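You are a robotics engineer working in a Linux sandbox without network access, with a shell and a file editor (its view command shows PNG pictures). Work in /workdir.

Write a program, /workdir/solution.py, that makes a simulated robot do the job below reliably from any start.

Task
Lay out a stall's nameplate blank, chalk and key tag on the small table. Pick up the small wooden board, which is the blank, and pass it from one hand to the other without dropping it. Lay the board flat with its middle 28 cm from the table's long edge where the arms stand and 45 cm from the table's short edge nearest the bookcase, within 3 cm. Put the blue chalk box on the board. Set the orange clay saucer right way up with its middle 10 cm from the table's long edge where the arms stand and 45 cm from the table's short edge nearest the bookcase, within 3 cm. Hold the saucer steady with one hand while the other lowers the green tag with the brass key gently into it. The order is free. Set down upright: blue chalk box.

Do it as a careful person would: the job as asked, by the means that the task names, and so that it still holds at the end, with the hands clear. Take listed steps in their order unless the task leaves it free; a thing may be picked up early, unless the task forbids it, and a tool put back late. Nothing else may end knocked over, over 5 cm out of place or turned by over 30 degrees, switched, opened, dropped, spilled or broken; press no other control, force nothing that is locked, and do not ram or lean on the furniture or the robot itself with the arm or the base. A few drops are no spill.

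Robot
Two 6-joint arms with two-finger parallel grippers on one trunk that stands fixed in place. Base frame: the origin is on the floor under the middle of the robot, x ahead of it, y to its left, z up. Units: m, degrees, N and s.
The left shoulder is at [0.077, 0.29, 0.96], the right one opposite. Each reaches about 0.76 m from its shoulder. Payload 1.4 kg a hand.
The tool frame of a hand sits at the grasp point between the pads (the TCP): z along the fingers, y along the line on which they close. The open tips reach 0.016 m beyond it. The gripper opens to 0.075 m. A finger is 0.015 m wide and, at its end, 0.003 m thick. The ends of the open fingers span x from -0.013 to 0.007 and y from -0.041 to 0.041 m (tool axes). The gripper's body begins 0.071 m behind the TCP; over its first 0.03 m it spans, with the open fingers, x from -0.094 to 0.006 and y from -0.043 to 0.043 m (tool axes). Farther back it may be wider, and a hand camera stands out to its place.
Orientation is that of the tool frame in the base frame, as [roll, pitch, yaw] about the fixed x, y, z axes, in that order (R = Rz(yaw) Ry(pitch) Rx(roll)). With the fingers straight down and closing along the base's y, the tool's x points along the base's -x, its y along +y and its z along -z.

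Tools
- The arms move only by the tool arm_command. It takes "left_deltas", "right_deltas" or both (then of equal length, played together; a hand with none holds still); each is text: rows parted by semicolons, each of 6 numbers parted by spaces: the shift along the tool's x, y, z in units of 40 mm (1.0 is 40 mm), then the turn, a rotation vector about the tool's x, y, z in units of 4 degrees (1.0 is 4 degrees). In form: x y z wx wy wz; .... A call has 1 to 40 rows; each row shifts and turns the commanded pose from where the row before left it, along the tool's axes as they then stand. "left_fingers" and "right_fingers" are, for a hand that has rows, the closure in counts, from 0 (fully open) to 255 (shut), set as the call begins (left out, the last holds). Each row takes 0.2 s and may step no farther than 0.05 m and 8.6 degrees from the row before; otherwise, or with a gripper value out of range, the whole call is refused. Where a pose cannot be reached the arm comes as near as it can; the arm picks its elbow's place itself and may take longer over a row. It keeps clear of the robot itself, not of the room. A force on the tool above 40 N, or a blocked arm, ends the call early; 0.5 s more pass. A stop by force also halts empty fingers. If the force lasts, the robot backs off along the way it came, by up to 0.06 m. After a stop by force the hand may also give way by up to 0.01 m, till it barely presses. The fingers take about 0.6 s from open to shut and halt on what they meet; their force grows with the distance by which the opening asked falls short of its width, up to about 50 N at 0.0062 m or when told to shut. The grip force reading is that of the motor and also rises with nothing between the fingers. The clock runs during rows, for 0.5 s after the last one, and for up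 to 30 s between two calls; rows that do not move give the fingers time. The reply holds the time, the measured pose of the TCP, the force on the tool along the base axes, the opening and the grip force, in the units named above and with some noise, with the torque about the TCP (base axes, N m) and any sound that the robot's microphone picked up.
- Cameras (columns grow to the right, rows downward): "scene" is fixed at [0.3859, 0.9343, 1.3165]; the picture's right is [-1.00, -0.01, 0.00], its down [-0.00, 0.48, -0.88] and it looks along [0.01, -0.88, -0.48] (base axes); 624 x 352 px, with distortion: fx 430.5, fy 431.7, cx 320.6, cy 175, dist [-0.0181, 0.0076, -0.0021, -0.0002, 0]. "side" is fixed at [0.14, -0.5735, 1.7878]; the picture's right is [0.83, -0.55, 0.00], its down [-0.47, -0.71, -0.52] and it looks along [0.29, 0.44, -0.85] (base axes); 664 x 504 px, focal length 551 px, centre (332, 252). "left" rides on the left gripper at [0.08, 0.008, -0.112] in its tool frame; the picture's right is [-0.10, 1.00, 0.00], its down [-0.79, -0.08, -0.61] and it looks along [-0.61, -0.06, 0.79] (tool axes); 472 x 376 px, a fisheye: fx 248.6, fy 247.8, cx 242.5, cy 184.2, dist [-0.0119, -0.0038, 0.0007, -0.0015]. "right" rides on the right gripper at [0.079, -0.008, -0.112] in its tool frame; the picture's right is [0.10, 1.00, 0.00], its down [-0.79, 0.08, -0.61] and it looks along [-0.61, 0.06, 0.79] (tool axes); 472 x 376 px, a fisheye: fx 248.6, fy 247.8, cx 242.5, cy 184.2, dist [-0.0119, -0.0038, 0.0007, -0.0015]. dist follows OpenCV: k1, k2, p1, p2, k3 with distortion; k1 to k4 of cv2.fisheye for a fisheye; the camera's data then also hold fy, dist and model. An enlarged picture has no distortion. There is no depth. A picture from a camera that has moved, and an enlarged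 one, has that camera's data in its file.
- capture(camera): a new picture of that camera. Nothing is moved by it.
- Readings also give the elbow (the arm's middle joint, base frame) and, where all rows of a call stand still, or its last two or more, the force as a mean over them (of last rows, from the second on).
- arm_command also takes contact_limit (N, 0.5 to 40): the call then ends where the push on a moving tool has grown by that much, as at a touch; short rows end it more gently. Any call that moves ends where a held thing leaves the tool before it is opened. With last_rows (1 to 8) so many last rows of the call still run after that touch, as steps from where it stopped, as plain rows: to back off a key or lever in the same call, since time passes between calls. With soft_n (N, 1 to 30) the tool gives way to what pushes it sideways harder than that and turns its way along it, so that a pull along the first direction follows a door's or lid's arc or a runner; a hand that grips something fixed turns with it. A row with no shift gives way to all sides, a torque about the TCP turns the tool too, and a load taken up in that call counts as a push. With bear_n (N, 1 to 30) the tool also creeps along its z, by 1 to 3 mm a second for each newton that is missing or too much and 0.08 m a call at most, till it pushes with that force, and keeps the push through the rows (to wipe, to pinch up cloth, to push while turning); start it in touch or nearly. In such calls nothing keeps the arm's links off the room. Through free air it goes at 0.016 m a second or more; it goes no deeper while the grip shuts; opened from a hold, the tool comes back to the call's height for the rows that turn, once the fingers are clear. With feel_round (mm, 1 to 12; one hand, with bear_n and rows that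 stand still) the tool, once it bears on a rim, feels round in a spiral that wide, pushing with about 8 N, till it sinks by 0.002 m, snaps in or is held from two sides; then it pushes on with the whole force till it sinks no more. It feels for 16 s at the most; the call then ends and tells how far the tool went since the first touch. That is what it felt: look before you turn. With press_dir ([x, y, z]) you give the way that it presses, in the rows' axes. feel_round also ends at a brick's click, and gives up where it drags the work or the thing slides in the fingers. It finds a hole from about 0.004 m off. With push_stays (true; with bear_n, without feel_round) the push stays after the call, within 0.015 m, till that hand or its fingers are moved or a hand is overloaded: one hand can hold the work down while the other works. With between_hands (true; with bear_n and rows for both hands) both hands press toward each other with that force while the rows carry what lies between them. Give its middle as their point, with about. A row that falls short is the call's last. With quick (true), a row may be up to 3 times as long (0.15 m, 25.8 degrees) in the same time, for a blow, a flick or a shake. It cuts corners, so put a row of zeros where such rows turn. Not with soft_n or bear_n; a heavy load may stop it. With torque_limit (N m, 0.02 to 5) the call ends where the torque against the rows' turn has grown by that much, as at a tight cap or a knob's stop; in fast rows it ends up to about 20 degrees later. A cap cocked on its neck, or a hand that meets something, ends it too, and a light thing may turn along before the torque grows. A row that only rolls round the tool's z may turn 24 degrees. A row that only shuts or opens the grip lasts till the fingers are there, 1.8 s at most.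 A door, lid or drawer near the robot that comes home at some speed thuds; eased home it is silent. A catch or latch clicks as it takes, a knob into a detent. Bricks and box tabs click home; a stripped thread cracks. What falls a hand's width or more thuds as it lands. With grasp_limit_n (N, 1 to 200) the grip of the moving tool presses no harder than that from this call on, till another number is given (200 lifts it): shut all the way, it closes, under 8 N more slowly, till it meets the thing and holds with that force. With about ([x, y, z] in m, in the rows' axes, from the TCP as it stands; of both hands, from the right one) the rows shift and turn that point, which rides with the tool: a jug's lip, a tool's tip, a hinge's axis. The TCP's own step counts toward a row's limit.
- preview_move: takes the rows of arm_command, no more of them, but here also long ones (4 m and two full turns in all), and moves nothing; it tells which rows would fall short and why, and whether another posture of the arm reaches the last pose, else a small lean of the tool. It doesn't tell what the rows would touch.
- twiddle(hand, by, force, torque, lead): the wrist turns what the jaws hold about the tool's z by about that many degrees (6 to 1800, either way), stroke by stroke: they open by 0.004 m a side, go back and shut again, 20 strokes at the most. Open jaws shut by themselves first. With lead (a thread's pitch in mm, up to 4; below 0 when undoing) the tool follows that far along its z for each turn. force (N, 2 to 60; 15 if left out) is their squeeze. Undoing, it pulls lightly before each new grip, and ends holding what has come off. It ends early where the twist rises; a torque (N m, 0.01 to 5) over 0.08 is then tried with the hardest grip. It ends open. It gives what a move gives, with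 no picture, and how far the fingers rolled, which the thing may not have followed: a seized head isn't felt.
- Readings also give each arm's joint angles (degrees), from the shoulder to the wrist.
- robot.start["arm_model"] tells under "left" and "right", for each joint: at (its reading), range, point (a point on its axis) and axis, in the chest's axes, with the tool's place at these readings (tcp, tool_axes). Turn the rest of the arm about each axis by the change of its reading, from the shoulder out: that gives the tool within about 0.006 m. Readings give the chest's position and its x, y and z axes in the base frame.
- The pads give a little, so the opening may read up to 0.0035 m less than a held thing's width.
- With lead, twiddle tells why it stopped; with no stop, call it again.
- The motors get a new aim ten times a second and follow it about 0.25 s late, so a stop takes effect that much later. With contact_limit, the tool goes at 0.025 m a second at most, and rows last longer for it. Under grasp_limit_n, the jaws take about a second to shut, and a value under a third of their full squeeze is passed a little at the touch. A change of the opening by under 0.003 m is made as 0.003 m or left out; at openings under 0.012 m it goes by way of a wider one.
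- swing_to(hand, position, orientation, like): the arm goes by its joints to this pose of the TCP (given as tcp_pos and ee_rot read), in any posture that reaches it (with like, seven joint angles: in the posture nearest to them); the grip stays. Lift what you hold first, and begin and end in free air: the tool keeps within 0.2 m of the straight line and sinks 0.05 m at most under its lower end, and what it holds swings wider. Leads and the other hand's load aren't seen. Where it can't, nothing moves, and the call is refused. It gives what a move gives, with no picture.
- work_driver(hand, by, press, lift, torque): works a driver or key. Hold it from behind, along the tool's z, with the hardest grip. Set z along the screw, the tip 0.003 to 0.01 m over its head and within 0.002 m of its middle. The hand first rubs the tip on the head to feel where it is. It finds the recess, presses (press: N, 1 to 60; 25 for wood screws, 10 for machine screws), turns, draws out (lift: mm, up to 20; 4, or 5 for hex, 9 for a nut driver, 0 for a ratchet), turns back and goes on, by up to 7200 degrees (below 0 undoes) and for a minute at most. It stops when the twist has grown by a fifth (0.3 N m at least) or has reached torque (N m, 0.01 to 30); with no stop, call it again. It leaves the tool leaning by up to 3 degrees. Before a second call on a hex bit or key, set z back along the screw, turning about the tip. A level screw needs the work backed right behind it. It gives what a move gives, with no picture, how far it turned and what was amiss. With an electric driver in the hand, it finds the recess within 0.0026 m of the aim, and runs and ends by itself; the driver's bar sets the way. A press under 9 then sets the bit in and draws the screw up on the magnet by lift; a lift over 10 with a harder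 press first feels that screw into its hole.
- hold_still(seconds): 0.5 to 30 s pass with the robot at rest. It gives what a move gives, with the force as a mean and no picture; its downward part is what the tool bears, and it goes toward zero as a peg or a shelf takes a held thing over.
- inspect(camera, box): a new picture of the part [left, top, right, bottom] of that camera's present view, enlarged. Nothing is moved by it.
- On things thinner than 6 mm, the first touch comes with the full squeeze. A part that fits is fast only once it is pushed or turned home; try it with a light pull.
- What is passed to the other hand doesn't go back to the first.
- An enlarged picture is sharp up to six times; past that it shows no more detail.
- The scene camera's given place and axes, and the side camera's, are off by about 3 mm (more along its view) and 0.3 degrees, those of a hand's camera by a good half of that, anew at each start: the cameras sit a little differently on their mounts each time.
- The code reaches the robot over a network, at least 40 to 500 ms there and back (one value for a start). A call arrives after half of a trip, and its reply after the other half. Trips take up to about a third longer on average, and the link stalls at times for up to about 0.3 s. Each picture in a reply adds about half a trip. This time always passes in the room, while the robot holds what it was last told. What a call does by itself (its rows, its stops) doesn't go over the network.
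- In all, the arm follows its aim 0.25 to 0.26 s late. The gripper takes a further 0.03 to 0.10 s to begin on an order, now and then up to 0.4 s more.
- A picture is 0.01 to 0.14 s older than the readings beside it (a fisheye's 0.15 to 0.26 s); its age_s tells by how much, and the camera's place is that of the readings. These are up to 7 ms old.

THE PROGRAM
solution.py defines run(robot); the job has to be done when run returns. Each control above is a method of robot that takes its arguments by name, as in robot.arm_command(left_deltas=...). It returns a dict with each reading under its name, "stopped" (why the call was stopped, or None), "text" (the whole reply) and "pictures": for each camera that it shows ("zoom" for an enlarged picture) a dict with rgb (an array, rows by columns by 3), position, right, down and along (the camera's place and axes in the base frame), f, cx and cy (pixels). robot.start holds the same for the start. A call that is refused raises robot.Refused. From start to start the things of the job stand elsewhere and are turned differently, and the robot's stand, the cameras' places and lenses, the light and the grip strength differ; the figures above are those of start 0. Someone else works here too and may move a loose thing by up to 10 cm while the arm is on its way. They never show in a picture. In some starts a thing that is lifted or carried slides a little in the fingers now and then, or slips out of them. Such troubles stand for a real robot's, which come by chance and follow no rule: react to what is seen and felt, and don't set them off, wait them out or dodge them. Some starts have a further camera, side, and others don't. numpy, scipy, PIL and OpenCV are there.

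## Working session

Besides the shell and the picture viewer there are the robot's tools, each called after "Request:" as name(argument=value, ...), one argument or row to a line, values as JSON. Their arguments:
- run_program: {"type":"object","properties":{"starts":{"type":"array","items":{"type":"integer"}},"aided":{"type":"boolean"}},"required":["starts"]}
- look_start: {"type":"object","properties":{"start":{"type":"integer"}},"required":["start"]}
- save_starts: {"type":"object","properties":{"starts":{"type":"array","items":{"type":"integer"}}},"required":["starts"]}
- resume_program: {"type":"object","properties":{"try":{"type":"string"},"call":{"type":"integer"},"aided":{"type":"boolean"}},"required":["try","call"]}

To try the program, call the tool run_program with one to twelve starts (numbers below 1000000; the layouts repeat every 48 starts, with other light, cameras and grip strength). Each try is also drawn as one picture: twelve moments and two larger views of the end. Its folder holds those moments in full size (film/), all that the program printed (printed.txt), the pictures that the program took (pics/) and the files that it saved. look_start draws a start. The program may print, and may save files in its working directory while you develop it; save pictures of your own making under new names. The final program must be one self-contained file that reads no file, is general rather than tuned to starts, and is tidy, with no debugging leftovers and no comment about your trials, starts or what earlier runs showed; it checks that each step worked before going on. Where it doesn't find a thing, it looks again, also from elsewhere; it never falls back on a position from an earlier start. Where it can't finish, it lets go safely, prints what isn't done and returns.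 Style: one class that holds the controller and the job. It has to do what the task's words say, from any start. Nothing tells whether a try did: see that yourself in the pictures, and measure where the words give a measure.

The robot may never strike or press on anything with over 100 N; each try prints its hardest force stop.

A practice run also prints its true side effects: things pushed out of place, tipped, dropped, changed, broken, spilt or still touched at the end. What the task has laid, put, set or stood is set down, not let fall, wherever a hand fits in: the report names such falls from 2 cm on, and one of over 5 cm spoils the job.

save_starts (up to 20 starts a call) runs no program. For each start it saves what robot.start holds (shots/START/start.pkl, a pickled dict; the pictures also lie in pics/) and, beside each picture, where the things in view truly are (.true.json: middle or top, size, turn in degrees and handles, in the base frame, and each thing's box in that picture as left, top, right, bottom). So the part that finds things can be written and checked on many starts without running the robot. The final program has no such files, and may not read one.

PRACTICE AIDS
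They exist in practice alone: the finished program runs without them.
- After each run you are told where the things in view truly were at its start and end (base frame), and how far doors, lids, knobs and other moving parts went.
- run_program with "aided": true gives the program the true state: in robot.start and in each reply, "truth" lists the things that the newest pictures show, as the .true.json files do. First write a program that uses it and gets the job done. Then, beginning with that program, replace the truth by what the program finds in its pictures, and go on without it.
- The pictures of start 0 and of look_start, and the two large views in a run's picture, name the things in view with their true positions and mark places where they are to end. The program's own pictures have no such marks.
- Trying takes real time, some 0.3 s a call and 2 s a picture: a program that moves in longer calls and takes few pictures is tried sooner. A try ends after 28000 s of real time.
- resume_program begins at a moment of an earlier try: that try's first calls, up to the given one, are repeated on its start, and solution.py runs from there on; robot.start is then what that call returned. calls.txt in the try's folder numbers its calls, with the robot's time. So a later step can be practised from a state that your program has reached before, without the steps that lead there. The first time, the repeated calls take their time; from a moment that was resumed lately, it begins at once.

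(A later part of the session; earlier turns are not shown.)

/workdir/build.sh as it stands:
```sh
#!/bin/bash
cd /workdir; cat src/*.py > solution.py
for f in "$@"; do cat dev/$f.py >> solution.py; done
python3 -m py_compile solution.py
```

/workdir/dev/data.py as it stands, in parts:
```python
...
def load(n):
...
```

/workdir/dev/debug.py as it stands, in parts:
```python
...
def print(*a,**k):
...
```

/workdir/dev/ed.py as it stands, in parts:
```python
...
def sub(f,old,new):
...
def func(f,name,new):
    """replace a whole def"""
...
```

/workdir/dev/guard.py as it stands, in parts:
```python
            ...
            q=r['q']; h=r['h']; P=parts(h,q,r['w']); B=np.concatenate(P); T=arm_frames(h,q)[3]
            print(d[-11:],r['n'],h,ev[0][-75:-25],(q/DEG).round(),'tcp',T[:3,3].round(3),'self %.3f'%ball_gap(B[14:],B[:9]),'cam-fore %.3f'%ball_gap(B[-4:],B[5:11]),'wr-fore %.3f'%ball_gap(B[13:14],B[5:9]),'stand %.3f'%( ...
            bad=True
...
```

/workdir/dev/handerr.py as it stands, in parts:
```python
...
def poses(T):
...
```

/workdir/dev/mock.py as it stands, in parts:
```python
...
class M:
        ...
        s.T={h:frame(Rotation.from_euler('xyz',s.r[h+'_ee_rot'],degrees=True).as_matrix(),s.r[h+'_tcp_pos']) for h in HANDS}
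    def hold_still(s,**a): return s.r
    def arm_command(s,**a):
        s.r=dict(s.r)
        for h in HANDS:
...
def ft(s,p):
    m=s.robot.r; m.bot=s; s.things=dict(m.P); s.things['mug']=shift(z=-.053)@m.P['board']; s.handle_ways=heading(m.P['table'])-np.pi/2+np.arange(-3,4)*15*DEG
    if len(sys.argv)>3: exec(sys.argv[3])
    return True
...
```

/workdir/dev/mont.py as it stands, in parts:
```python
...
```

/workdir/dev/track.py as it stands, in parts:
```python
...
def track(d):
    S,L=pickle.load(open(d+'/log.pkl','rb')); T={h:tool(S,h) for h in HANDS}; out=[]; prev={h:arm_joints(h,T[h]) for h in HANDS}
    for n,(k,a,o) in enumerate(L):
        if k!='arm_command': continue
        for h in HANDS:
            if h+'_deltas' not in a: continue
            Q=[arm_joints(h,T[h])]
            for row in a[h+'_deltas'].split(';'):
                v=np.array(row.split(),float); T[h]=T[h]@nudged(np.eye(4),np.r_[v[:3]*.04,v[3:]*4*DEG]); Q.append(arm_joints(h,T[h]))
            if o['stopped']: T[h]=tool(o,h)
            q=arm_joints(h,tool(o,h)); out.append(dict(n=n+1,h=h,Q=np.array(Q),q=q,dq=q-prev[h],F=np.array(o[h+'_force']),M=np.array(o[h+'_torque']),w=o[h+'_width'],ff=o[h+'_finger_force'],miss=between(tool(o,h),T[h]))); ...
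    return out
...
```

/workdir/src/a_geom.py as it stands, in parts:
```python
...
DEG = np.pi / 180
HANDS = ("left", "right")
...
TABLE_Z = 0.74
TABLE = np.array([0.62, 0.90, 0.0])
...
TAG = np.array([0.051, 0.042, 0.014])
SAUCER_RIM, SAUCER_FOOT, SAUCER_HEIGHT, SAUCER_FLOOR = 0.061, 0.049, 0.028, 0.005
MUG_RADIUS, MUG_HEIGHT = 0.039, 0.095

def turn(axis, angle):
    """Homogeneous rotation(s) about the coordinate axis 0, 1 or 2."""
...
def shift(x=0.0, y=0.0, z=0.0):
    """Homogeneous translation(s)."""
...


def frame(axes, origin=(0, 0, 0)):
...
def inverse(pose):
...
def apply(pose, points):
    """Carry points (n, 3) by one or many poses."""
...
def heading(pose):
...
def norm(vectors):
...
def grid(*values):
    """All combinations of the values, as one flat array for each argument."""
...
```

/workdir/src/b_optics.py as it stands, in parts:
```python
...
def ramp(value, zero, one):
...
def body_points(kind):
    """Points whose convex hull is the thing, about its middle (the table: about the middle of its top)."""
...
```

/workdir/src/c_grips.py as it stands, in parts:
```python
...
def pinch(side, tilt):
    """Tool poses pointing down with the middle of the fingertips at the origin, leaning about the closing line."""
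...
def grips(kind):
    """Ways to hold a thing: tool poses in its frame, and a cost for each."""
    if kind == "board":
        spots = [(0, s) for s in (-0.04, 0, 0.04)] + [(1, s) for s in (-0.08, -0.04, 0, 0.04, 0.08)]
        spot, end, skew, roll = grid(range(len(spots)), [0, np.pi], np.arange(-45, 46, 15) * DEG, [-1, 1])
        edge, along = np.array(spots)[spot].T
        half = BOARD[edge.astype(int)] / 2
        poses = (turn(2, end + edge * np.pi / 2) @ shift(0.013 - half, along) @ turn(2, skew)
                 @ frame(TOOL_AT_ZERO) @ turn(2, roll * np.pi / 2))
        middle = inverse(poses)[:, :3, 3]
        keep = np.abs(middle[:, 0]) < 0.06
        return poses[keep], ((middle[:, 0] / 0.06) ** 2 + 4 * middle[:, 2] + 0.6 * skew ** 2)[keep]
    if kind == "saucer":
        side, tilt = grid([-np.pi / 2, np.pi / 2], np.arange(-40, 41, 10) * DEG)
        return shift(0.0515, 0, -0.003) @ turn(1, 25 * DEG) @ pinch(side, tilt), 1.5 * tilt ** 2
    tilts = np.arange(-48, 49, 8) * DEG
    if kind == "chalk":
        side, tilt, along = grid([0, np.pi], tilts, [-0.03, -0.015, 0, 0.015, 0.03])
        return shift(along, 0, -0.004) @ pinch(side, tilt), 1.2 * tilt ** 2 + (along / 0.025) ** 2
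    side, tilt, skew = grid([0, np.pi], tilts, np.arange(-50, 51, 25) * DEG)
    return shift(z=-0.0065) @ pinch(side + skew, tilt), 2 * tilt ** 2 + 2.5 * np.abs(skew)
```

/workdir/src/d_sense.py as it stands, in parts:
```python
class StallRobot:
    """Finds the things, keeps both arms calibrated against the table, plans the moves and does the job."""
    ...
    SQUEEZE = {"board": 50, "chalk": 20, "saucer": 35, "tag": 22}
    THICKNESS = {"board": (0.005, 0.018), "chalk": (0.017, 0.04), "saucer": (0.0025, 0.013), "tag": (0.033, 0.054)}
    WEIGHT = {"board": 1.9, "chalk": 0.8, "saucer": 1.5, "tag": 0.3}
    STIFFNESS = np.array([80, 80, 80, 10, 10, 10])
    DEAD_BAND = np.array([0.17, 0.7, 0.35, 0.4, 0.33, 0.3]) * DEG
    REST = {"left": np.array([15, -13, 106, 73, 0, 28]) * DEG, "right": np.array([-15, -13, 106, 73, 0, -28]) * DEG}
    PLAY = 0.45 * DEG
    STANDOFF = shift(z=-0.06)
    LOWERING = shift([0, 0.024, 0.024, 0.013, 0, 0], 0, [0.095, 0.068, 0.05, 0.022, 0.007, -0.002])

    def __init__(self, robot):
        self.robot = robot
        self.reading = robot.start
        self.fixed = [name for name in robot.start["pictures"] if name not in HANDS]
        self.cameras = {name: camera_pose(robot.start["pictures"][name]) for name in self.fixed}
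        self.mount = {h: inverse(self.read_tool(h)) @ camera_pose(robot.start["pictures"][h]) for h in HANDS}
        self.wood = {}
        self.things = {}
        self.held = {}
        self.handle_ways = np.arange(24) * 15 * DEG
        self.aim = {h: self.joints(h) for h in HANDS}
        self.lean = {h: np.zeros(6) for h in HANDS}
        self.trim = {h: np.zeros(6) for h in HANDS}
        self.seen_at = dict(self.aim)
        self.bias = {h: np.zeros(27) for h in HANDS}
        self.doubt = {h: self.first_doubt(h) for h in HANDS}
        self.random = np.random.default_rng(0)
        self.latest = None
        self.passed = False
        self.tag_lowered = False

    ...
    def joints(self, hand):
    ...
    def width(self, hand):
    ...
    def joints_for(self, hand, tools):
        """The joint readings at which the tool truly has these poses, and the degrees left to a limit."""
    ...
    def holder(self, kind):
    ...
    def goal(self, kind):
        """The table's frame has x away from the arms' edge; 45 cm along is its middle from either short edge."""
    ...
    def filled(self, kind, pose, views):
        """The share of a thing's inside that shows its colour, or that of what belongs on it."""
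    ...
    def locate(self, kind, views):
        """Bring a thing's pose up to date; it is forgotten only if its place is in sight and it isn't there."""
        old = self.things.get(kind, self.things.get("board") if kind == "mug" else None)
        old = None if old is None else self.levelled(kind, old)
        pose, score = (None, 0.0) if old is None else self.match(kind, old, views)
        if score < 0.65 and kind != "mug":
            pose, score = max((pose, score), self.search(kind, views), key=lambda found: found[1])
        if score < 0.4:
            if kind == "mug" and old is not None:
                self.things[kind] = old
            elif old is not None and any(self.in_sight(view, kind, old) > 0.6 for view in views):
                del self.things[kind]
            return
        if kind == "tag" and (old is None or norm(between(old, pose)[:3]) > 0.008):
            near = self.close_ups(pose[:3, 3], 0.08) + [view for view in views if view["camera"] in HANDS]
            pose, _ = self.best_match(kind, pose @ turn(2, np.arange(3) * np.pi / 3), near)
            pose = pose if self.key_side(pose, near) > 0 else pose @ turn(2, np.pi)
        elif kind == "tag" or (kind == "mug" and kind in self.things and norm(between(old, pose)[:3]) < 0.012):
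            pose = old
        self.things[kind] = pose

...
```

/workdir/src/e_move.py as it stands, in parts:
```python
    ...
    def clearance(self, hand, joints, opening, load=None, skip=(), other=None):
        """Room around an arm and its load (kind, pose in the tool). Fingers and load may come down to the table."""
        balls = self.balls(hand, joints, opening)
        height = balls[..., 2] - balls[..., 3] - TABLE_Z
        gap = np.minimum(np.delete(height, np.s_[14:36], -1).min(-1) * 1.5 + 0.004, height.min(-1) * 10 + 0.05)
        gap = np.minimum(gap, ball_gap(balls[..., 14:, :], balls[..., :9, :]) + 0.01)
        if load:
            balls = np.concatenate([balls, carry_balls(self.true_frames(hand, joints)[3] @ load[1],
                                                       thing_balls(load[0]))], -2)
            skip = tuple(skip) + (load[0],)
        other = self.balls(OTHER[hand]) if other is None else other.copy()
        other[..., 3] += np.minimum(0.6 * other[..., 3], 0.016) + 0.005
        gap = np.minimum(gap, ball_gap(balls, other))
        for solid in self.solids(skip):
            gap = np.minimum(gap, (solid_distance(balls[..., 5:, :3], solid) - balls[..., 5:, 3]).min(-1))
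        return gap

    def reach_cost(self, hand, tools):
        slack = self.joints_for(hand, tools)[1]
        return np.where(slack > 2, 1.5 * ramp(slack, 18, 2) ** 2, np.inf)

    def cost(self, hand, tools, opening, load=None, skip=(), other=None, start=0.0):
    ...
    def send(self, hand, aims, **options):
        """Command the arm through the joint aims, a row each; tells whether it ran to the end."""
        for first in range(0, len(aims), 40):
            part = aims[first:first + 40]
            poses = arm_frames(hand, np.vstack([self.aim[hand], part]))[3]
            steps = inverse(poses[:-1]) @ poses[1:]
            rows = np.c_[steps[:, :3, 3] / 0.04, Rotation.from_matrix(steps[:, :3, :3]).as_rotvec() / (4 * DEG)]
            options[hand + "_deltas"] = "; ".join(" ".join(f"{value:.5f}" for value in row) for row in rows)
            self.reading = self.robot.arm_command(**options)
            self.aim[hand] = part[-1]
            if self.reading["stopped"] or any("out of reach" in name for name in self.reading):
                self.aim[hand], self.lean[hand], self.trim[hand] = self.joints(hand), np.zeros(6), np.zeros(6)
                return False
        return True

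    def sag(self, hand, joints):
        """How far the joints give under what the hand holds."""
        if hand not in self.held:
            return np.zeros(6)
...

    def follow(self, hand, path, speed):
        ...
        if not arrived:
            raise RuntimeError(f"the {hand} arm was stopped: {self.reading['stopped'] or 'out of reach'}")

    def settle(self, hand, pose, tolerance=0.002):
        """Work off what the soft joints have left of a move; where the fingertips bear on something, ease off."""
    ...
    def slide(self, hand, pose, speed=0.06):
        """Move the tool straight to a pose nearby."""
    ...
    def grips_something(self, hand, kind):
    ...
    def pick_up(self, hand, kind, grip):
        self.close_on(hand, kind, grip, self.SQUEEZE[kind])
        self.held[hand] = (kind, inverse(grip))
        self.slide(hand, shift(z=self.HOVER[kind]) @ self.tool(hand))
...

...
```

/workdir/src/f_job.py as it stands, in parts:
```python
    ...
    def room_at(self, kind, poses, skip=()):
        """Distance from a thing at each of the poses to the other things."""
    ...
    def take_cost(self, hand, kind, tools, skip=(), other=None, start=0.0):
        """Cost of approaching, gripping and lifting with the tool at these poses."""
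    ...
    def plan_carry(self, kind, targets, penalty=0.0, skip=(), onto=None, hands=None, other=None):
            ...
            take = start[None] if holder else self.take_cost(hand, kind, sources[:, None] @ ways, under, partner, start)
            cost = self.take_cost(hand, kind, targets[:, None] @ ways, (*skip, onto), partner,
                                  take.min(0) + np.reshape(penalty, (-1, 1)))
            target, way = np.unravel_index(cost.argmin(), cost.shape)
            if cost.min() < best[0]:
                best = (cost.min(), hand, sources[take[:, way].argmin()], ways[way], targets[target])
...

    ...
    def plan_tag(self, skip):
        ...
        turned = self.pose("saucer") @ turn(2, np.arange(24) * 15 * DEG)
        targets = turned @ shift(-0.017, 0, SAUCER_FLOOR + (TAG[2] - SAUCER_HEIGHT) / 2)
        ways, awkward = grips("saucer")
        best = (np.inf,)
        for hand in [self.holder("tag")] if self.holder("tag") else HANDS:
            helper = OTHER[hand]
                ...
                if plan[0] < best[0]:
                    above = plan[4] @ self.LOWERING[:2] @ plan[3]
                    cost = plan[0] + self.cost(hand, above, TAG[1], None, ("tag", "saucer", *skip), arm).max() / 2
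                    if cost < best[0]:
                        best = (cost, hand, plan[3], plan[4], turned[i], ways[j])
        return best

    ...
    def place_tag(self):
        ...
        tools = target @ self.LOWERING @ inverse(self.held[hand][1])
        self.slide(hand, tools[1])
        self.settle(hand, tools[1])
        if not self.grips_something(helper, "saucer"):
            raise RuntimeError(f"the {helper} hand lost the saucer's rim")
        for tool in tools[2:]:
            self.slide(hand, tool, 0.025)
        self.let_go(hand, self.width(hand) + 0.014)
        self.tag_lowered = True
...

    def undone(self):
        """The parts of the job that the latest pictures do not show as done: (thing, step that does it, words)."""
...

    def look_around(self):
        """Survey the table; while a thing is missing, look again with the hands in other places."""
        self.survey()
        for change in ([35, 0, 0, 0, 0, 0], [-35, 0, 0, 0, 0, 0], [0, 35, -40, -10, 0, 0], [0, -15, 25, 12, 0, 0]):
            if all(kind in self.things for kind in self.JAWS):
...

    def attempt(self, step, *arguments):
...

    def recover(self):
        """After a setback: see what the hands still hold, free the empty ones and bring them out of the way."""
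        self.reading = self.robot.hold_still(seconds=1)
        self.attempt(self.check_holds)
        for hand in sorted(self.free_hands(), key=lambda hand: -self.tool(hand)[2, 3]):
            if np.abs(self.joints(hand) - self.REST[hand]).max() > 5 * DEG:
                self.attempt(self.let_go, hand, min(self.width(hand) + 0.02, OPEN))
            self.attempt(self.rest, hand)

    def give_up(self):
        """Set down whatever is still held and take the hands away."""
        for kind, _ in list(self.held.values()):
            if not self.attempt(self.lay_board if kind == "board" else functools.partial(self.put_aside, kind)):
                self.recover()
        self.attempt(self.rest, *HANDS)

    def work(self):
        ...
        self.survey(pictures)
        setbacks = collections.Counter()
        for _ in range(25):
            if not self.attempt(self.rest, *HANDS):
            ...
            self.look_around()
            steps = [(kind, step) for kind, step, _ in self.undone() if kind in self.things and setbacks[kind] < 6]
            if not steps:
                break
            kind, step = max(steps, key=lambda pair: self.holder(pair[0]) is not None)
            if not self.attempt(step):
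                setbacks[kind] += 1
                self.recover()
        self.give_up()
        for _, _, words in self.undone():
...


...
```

View /workdir/dev/m.png

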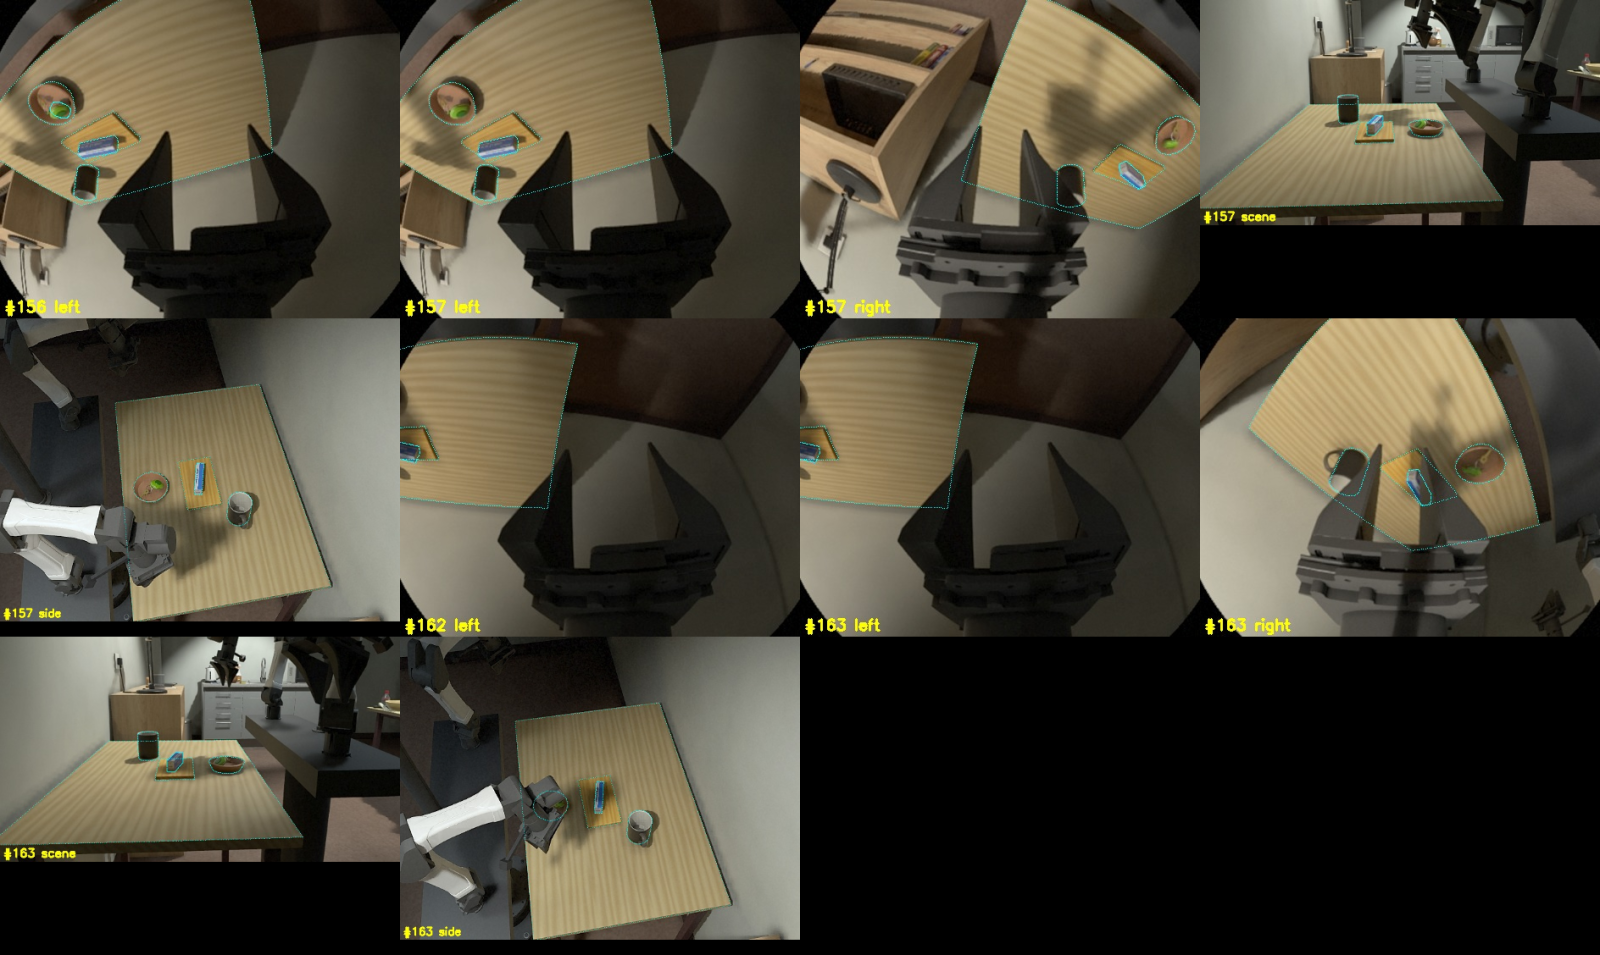

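```bash
cd /workdir/dev; grep -v "look\|EVENT\|recover\|settle" ../runs/010_start22/log.txt | cut -c1-110 | awk '!/survey/ || (n++%6==0)' | head -60; grep survey ../runs/010_start22/log.txt | tail -1
```

```text
   #2 survey 8s table [522  -4 740] yaw 0 tilt 0 e5; board [ 415 -165  840] yaw 180 tilt 0 e6; mug [ 416 -165 
[#8 8s] pass_board
   plan 4.43 left skip ((),) (0.2s)
[#8 8s] close_on left board
   #22 shut left 0.0108 51.4 [-2.3, 1.7, 3.1] [-30.  74.  79. -62. -59. -90.]
   plan 3.02 left skip ((),) (0.2s)
[#30 30s] close_on right board
   #44 shut right 0.0108 51.1 [-2.6, -3.3, 1.4] [ 58.  42. 109. -65. -35. -89.]
[#44 46s] let_go left
[#53 55s] lay_board
   plan 1.74 right skip ((),) (0.0s)
Setback: the right arm was stopped: out of reach
[#62 63s] lay_board
   plan 1.82 right skip ((),) (0.0s)
Setback: the right arm was stopped: out of reach
[#71 69s] lay_board
   plan 1.81 right skip ((),) (0.0s)
Setback: the right arm was stopped: out of reach
[#80 75s] lay_board
   plan 1.78 right skip ((),) (0.0s)
Setback: the right arm was stopped: out of reach
   #89 survey 7s table [522  -4 740] yaw 0 tilt 0 e5; board [497  -3 803] yaw 180 tilt 9 e5; mug [ 416 -165  7
[#89 80s] lay_board
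   plan 1.77 right skip ((),) (0.0s)
Setback: the right arm was stopped: out of reach
[#98 86s] lay_board
   plan 1.77 right skip ((),) (0.0s)
Setback: the right arm was stopped: out of reach
[#107 93s] place_chalk
   plan inf  skip ((),) (0.1s)
   plan inf  skip ({'saucer', 'tag'},) (0.1s)
[#107 93s] put_aside chalk
Setback: found no way to move the chalk
[#111 96s] place_chalk
   plan inf  skip ((),) (0.1s)
   plan inf  skip ({'saucer', 'tag'},) (0.1s)
[#111 96s] put_aside chalk
Setback: found no way to move the chalk
[#115 99s] place_chalk
   plan inf  skip ((),) (0.1s)
   plan inf  skip ({'saucer', 'tag'},) (0.1s)
[#115 99s] put_aside chalk
Setback: found no way to move the chalk
[#119 102s] place_chalk
   plan inf  skip ((),) (0.1s)
   plan inf  skip ({'saucer', 'tag'},) (0.1s)
[#119 102s] put_aside chalk
Setback: found no way to move the chalk
   #123 survey 4s table [522  -4 740] yaw 0 tilt 0 e5; board [499  -1 804] yaw 180 tilt 10 e5; mug [ 416 -165 
[#123 106s] place_chalk
   plan inf  skip ((),) (0.1s)
   plan inf  skip ({'saucer', 'tag'},) (0.1s)
[#123 106s] put_aside chalk
Setback: found no way to move the chalk
[#127 109s] place_chalk
   plan inf  skip ((),) (0.1s)
   plan inf  skip ({'saucer', 'tag'},) (0.1s)
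[#127 109s] put_aside chalk
Setback: found no way to move the chalk
[#131 112s] place_saucer
   #372 survey 3s table [522  -4 740] yaw 0 tilt 0 e5; board [499  -2 801] yaw 180 tilt 10 e4; mug [ 416 -165  788] yaw 180 tilt 0 e14; saucer [489 316 754] yaw 135 tilt 0 e4; chalk [ 287 -194  758] yaw 141 tilt 0 e5; tag [286 227 747] yaw 85 tilt 0 e8 handle 3
```

```bash
cd /workdir/dev; cat > /tmp/e2.py <<'E'
import sys; sys.path.insert(0,'/workdir/dev')
from ed import *
sub('d_sense','''    LOWERING = shift([0, 0.024, 0.024, 0.013, 0, 0], 0, [0.095, 0.068, 0.05, 0.022, 0.007, -0.002])
''','''    # The tag goes in with its ring's end raised and then draws back, so that the ring unfolds ahead of it.
    LOWERING = (shift([0.01, 0.018, 0.002, -0.004, -0.002], 0, [0.06, 0.018, 0.008, 0.003, -0.002])
                @ turn(1, np.array([-20, -20, -18, -6, 0]) * DEG))
''')
sub('f_job','shift(-0.017, 0, SAUCER_FLOOR','shift(-0.018, 0, SAUCER_FLOOR')
sub('f_job','''        self.slide(hand, tools[1])
        self.settle(hand, tools[1])
        if not self.grips_something(helper, "saucer"):
            raise RuntimeError(f"the {helper} hand lost the saucer's rim")
        for tool in tools[2:]:
            self.slide(hand, tool, 0.025)
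''','''        for stage, tool in enumerate(tools):
            if not self.grips_something(helper, "saucer"):
                raise RuntimeError(f"the {helper} hand lost the saucer's rim")
            self.slide(hand, tool, 0.025)
            if stage < 2:
                self.settle(hand, tool)
''')
sub('f_job','''                    above = plan[4] @ self.LOWERING[:2] @ plan[3]
                    cost = plan[0] + self.cost(hand, above, TAG[1], None, ("tag", "saucer", *skip), arm).max() / 2
                    if cost < best[0]:
                        best = (cost, hand, plan[3], plan[4], turned[i], ways[j])
''','''                    best = (plan[0], hand, plan[3], plan[4], turned[i], ways[j])
''')
sub('f_job','''            target, way = np.unravel_index(cost.argmin(), cost.shape)
''','''            for stage in self.LOWERING[:2] if onto == "saucer" else ():
                cost = self.cost(hand, targets[:, None] @ stage @ ways, TAG[1], None, (kind, onto, *skip), partner,
                                 3 * cost) / 3
            target, way = np.unravel_index(cost.argmin(), cost.shape)
''')
sub('d_sense','np.array([0.123, 0.45, 0.03])','np.array([0.14, 0.45, 0.047])')
sub('e_move','balls[..., :9, :]) + 0.01)','balls[..., :9, :]) - 0.02)')
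sub('e_move','''        slack = self.joints_for(hand, tools)[1]
        return np.where(slack > 2, 1.5 * ramp(slack, 18, 2) ** 2, np.inf)
''','''        joints, slack = self.joints_for(hand, tools)
        shun = sum(np.exp(-(norm(joints - posture) / (30 * DEG)) ** 2) for posture in self.troubles[hand])
        return np.where(slack > 2, 1.5 * ramp(slack, 18, 2) ** 2 + shun ** 2, np.inf)
''')
sub('d_sense','        self.latest = None\n','        self.troubles = {h: [] for h in HANDS}\n        self.latest = None\n')
sub('e_move','''            if self.reading["stopped"] or any("out of reach" in name for name in self.reading):
''','''            if self.reading["stopped"] or "would meet" in self.reading["text"]:
''')
sub('e_move',"or 'out of reach'}","or 'too near the robot itself'}")
sub('e_move','''    def sag(self, hand, joints):''','''    def anchor(self, hand):
        """Rows count from the commanded pose, which a stop leaves in doubt: command the present pose outright."""
        self.aim[hand], self.lean[hand], self.trim[hand] = self.joints(hand), np.zeros(6), np.zeros(6)
        self.reading = self.robot.swing_to(hand=hand, position=self.reading[hand + "_tcp_pos"],
                                           orientation=self.reading[hand + "_ee_rot"],
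                                           like=self.reading[hand + "_joint angles"])

    def sag(self, hand, joints):''')
func('f_job','recover','''
    def recover(self):
        """After a setback: see what the hands still hold, free the empty ones and bring them out of the way."""
        self.reading = self.robot.hold_still(seconds=1)
        self.attempt(self.check_holds)
        for hand in sorted(HANDS, key=lambda hand: -self.tool(hand)[2, 3]):
            if np.abs(self.joints(hand) - self.REST[hand]).max() < 8 * DEG:
                continue
            self.troubles[hand].append(self.joints(hand))
            if hand not in self.held:
                self.attempt(self.let_go, hand, self.width(hand) + 0.02 * (self.reading[hand + "_finger_force"] > 5))
                self.attempt(self.rest, hand)
            elif self.tool(hand)[2, 3] < TABLE_Z + 0.08:
                self.attempt(self.slide, hand, shift(z=0.05) @ self.tool(hand))
            self.attempt(self.anchor, hand)
''')
sub('f_job','[0, 35, -40, -10, 0, 0], [0, -15, 25, 12, 0, 0])','[0, 35, -40, -10, 0, 0], [0, -15, 10, -20, 0, 0])')
sub('f_job','''        setbacks = collections.Counter()
''','''        tries = collections.Counter()
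''')
sub('f_job','''            steps = [(kind, step) for kind, step, _ in self.undone() if kind in self.things and setbacks[kind] < 6]
            if not steps:
                break
            kind, step = max(steps, key=lambda pair: self.holder(pair[0]) is not None)
            if not self.attempt(step):
                setbacks[kind] += 1
                self.recover()
''','''            steps = [step for kind, step, _ in self.undone() if self.ready(kind) and tries[step] < 7]
            if not steps:
                break
            tries[steps[0]] += 1
            if not self.attempt(steps[0]):
                self.recover()
''')
sub('f_job','''    def look_around(self):''','''    def ready(self, kind):
        """Whether a thing can be dealt with now: it is found, nothing else is held, and its carrier is down."""
        carrier = {"chalk": "board", "tag": "saucer"}.get(kind, "table")
        return (kind in self.things and (self.holder(kind) or not self.held)
                and carrier in self.things and self.things[carrier][2, 3] < TABLE_Z + 0.025)

    def look_around(self):''')
sub('d_sense','''            if kind == "mug" and old is not None:
                self.things[kind] = old
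''','''            if old is not None and (kind == "mug" or self.filled(kind, old, views) > 0.45):
                self.things[kind] = old
''')
E
python3 /tmp/e2.py; cd /workdir
python3 - <<'E'
p='/workdir/dev/mock.py'; s=open(p).read()
s=s.replace("    def hold_still(s,**a): return s.r\n","    def hold_still(s,**a): return s.r\n    swing_to=hold_still\n").replace("np.arange(-3,4)*15*DEG","np.arange(-1,2)*15*DEG")
open(p,'w').write(s)
p='/workdir/dev/track.py'; s=open(p).read()
s=s.replace("        if k!='arm_command': continue\n","        if k=='swing_to': T[a['hand']]=frame(Rotation.from_euler('xyz',a['orientation'],degrees=True).as_matrix(),a['position'])\n        if k!='arm_command': continue\n")
open(p,'w').write(s)
E
cat > dev/t_anchor.py <<'E'
_pb=StallRobot.place_chalk
def _pc(s):
    for h in HANDS: s.attempt(s.anchor,h)
    _pb(s)
StallRobot.place_chalk=_pc
E
./build.sh debug t_anchor; cd dev; export OMP_NUM_THREADS=1 OPENBLAS_NUM_THREADS=1; (python3 mock.py "range(0,24)" q > /tmp/m0.txt & python3 mock.py "range(24,48)" q > /tmp/m1.txt; wait); cat /tmp/m0.txt /tmp/m1.txt | grep "PARK\|\[\| [4-9]\.\|cpu [3-9][0-9]" | cut -c1-260
```

```text
19 calls 140 248s cpu 8 4.10l 2.41l 1.38r 2.03r 0.01l 0.71l 
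21 calls 135 246s cpu 8 4.42l 3.66l 2.29r 0.34r 0.00l 0.71l 
22 calls 144 256s cpu 6 5.06l 3.68l 1.60r 1.96r 0.00l 1.32l 
26 calls 140 246s cpu 10 4.03l 2.23l 0.40r 0.04l 0.00l 3.25l 
27 calls 141 243s cpu 9 4.04l 2.55l 1.16r 0.88r 0.00l 3.81l 
32 calls 141 252s cpu 11 4.80l 4.09l 3.07r 0.09l 0.27l 1.16l 
36 calls 132 238s cpu 9 4.25l 2.77l 1.75r 0.21l 0.00l 2.10l 
43 calls 138 212s cpu 15 3.25l 1.77l 0.20r infs infs PARK-chalk infs infs PARK-chalk infs infs PARK-chalk infs infs PARK-chalk infs infs PARK-chalk infs infs PARK-chalk infs i ['Not done: the chalk box does not stand on the board', 'Setback: found no way to mo
```

```bash
cd /workdir/dev; cat > feas.py <<'E'
"""feasibility of plans when a thing was moved by up to 10 cm"""
import sys,time; sys.path[:0]=['/workdir/dev']
from handerr import load,poses
exec(''.join(open('/workdir/src/'+f+'.py').read() for f in('a_geom','b_optics','c_grips','d_sense','e_move','f_job')))
kind=sys.argv[1]; rng=np.random.default_rng(1); C=[]
for n in eval(sys.argv[2]):
    S,T=load(n); P=poses(T)
    class R: start=S
    b=StallRobot(R); P['mug']=shift(z=-.053)@P['board']; b.handle_ways=heading(P['table'])-np.pi/2+np.arange(-1,2)*15*DEG
    for rep in range(int(sys.argv[3])):
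        b.things=dict(P)
        if kind!='board': b.things['board']=b.goal('board')@turn(2,np.pi/2*(b.room_at('board',b.goal('board')@turn(2,np.pi/2))>.015))
        if kind in('saucer','tag'): b.things['chalk']=shift(z=.0235)@b.things['board']
        if kind=='tag': b.things['saucer']=b.goal('saucer')
        for _ in range(50*(rep>0)):
            a=rng.uniform(0,7); Q=shift(*rng.uniform(.04,.1)*np.array([np.cos(a),np.sin(a)]))@P[kind]@turn(2,rng.uniform(-.5,.5))
            if b.room_at(kind,Q)>0.01 and (np.abs(apply(inverse(P['table'])@Q,body_points(kind))[:,:2])<TABLE[:2]/2-.01).all(): b.things[kind]=Q; break
        c=getattr(b,'plan_'+kind)(())[0]; C.append(c)
        if c>8: print(n,rep,b.things[kind][:2,3].round(3),round(heading(b.things[kind])/DEG),'mug',P['mug'][:2,3].round(2),round(c,1),end=' | ')
print(kind,len(C),np.isinf(C).sum(),np.percentile(np.minimum(C,99),[50,90,97]).round(1))
E
export OMP_NUM_THREADS=1 OPENBLAS_NUM_THREADS=1; (python3 feas.py chalk "range(48)" 8;  python3 feas.py saucer "range(48)" 5) > /tmp/a.txt & timeout 500 python3 feas.py tag "range(48)" 3; wait; cat /tmp/a.txt
```

```text
22 1 [ 0.3 -0.2] -18 mug [ 0.4 -0.2] inf | 43 0 [ 0.3 -0.2] 171 mug [ 0.4 -0.2] inf | 43 1 [ 0.3 -0.2] 154 mug [ 0.4 -0.2] inf | 43 2 [ 0.3 -0.3] 169 mug [ 0.4 -0.2] inf | 43 4 [ 0.3 -0.3] -163 mug [ 0.4 -0.2] inf | chalk 384 5 [0.2 0.8 2.3]
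14 1 [0.8 0.3] -101 mug [ 0.6 -0.1] inf | 32 3 [0.7 0. ] -126 mug [ 0.6 -0.2] inf | 33 1 [0.8 0.2] -108 mug [ 0.6 -0.2] inf | 33 4 [0.8 0.2] -91 mug [ 0.6 -0.2] inf | 40 2 [ 0.8 -0. ] -105 mug [ 0.6 -0.2] inf | 40 4 [0.8 0.1] -72 mug [ 0.6 -0.2] inf | 41 3 [0.8 0.2] -81 mug [ 0.7 -0.2] inf | saucer 240 7 [0.  0.5 2.1]
```

```bash
cd /workdir/dev; cat > /tmp/e3.py <<'E'
import sys; sys.path.insert(0,'/workdir/dev')
from ed import *
sub('c_grips','''        side, tilt = grid([-np.pi / 2, np.pi / 2], np.arange(-40, 41, 10) * DEG)
        return shift(0.0515, 0, -0.003) @ turn(1, 25 * DEG) @ pinch(side, tilt), 1.5 * tilt ** 2
''','''        side, tilt, skew = grid([-np.pi / 2, np.pi / 2], np.arange(-40, 41, 10) * DEG, [0, 20 * DEG])
        return (shift(0.0557, 0, 0.006) @ turn(1, SAUCER_FLARE + skew) @ shift(z=0.008 * skew - 0.01) @ pinch(side, tilt),
                1.5 * tilt ** 2 + 12 * skew)
''')
sub('c_grips','''        side, tilt, along = grid([0, np.pi], tilts, [-0.03, -0.015, 0, 0.015, 0.03])
        return shift(along, 0, -0.004) @ pinch(side, tilt), 1.2 * tilt ** 2 + (along / 0.025) ** 2
''','''        side, tilt, along, skew = grid([0, np.pi], tilts, [-0.038, -0.018, 0, 0.018, 0.038], [-20 * DEG, 0, 20 * DEG])
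        return (shift(along, 0, 0.017 * np.abs(skew) - 0.004) @ pinch(side + skew, tilt),
                1.2 * tilt ** 2 + (along / 0.025) ** 2 + 10 * np.abs(skew))
''')
open('/workdir/src/c_grips.py','a').write('''
def seated(kind, ways):
    """The grips after the closing fingers have turned a thing's walls flat against their pads."""
    wall = {"chalk": [0, 1, 0], "saucer": [np.cos(SAUCER_FLARE), 0, -np.sin(SAUCER_FLARE)]}.get(kind, [0, 0, 0])
    normal = np.array(wall) @ ways[..., :3, :3]
    ways = ways.copy()
    ways[..., :3, :3] @= Rotation.from_rotvec(np.cross([0, 1, 0], normal * np.sign(normal[..., 1:2]))).as_matrix()
    return ways

''')
sub('c_grips','ways[..., :3, :3] @= Rotation.from_rotvec(np.cross([0, 1, 0], normal * np.sign(normal[..., 1:2]))).as_matrix()','spin = Rotation.from_rotvec(np.cross([0, 1, 0], normal * np.sign(normal[..., 1:2])))\n    ways[..., :3, :3] = ways[..., :3, :3] @ spin.as_matrix()')
sub('a_geom','MUG_RADIUS, MUG','SAUCER_FLARE = 25 * DEG\nMUG_RADIUS, MUG')
sub('e_move','self.held[hand] = (kind, inverse(grip))','self.held[hand] = (kind, inverse(seated(kind, grip)))')
sub('f_job','cost = self.take_cost(hand, kind, targets[:, None] @ ways, (*skip, onto), partner,','cost = self.take_cost(hand, kind, targets[:, None] @ seated(kind, ways), (*skip, onto), partner,')
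sub('f_job','''        ways, awkward = grips("saucer")
''','''        ways, awkward = grips("saucer")
        awkward[norm((ways - seated("saucer", ways))[:, :3, 1]) > 0.01] = np.inf
''')
E
python3 /tmp/e3.py; tail -c 900 ../src/c_grips.py | cat -A | grep -c '^\$$'; sed -i 's/^kind=sys/np.set_printoptions(precision=3); kind=sys/' feas.py; export OMP_NUM_THREADS=1 OPENBLAS_NUM_THREADS=1; (python3 feas.py chalk "[22,43]" 30;  python3 feas.py saucer "[14,32,33,40,41,23]" 20) > /tmp/a.txt & timeout 500 python3 -u feas.py tag "range(0,48,3)" 3; wait; cat /tmp/a.txt
```

```text
3
tag 48 0 [0.7 2.8 3.8]
chalk 60 0 [0.9 4.7 5.9]
40 9 [0.8   0.036] -97 mug [ 0.62 -0.21] inf | 40 11 [ 0.788 -0.013] -112 mug [ 0.62 -0.21] inf | 40 12 [0.8   0.014] -110 mug [ 0.62 -0.21] inf | saucer 120 3 [0.7 4.2 6.2]
```

```bash
cd /workdir; ./build.sh debug t_anchor; cd dev; export OMP_NUM_THREADS=1 OPENBLAS_NUM_THREADS=1; python3 mock.py "[43,22]" q & python3 mock.py "[3]" q "s.passed=True; s.things['board']=s.goal('board')@shift(.04,.05)@turn(2,.4)"; wait
```

```text
3 calls 140 231s cpu 8 infs -0.30l -0.30l -0.30l infs PARK-saucer -0.30l infs infs infs infs infs infs infs infs infs infs 1.50r 0.00l 0.76l ['Not done: the board does not lie in its place', 'Setback: found no way to move the board']
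43 calls 143 256s cpu 10 3.25l 1.77l 0.20r 7.57r 7.57r 0.00l 1.73l 
22 calls 144 256s cpu 7 5.06l 3.68l 1.60r 1.96r 0.00l 1.32l 
```

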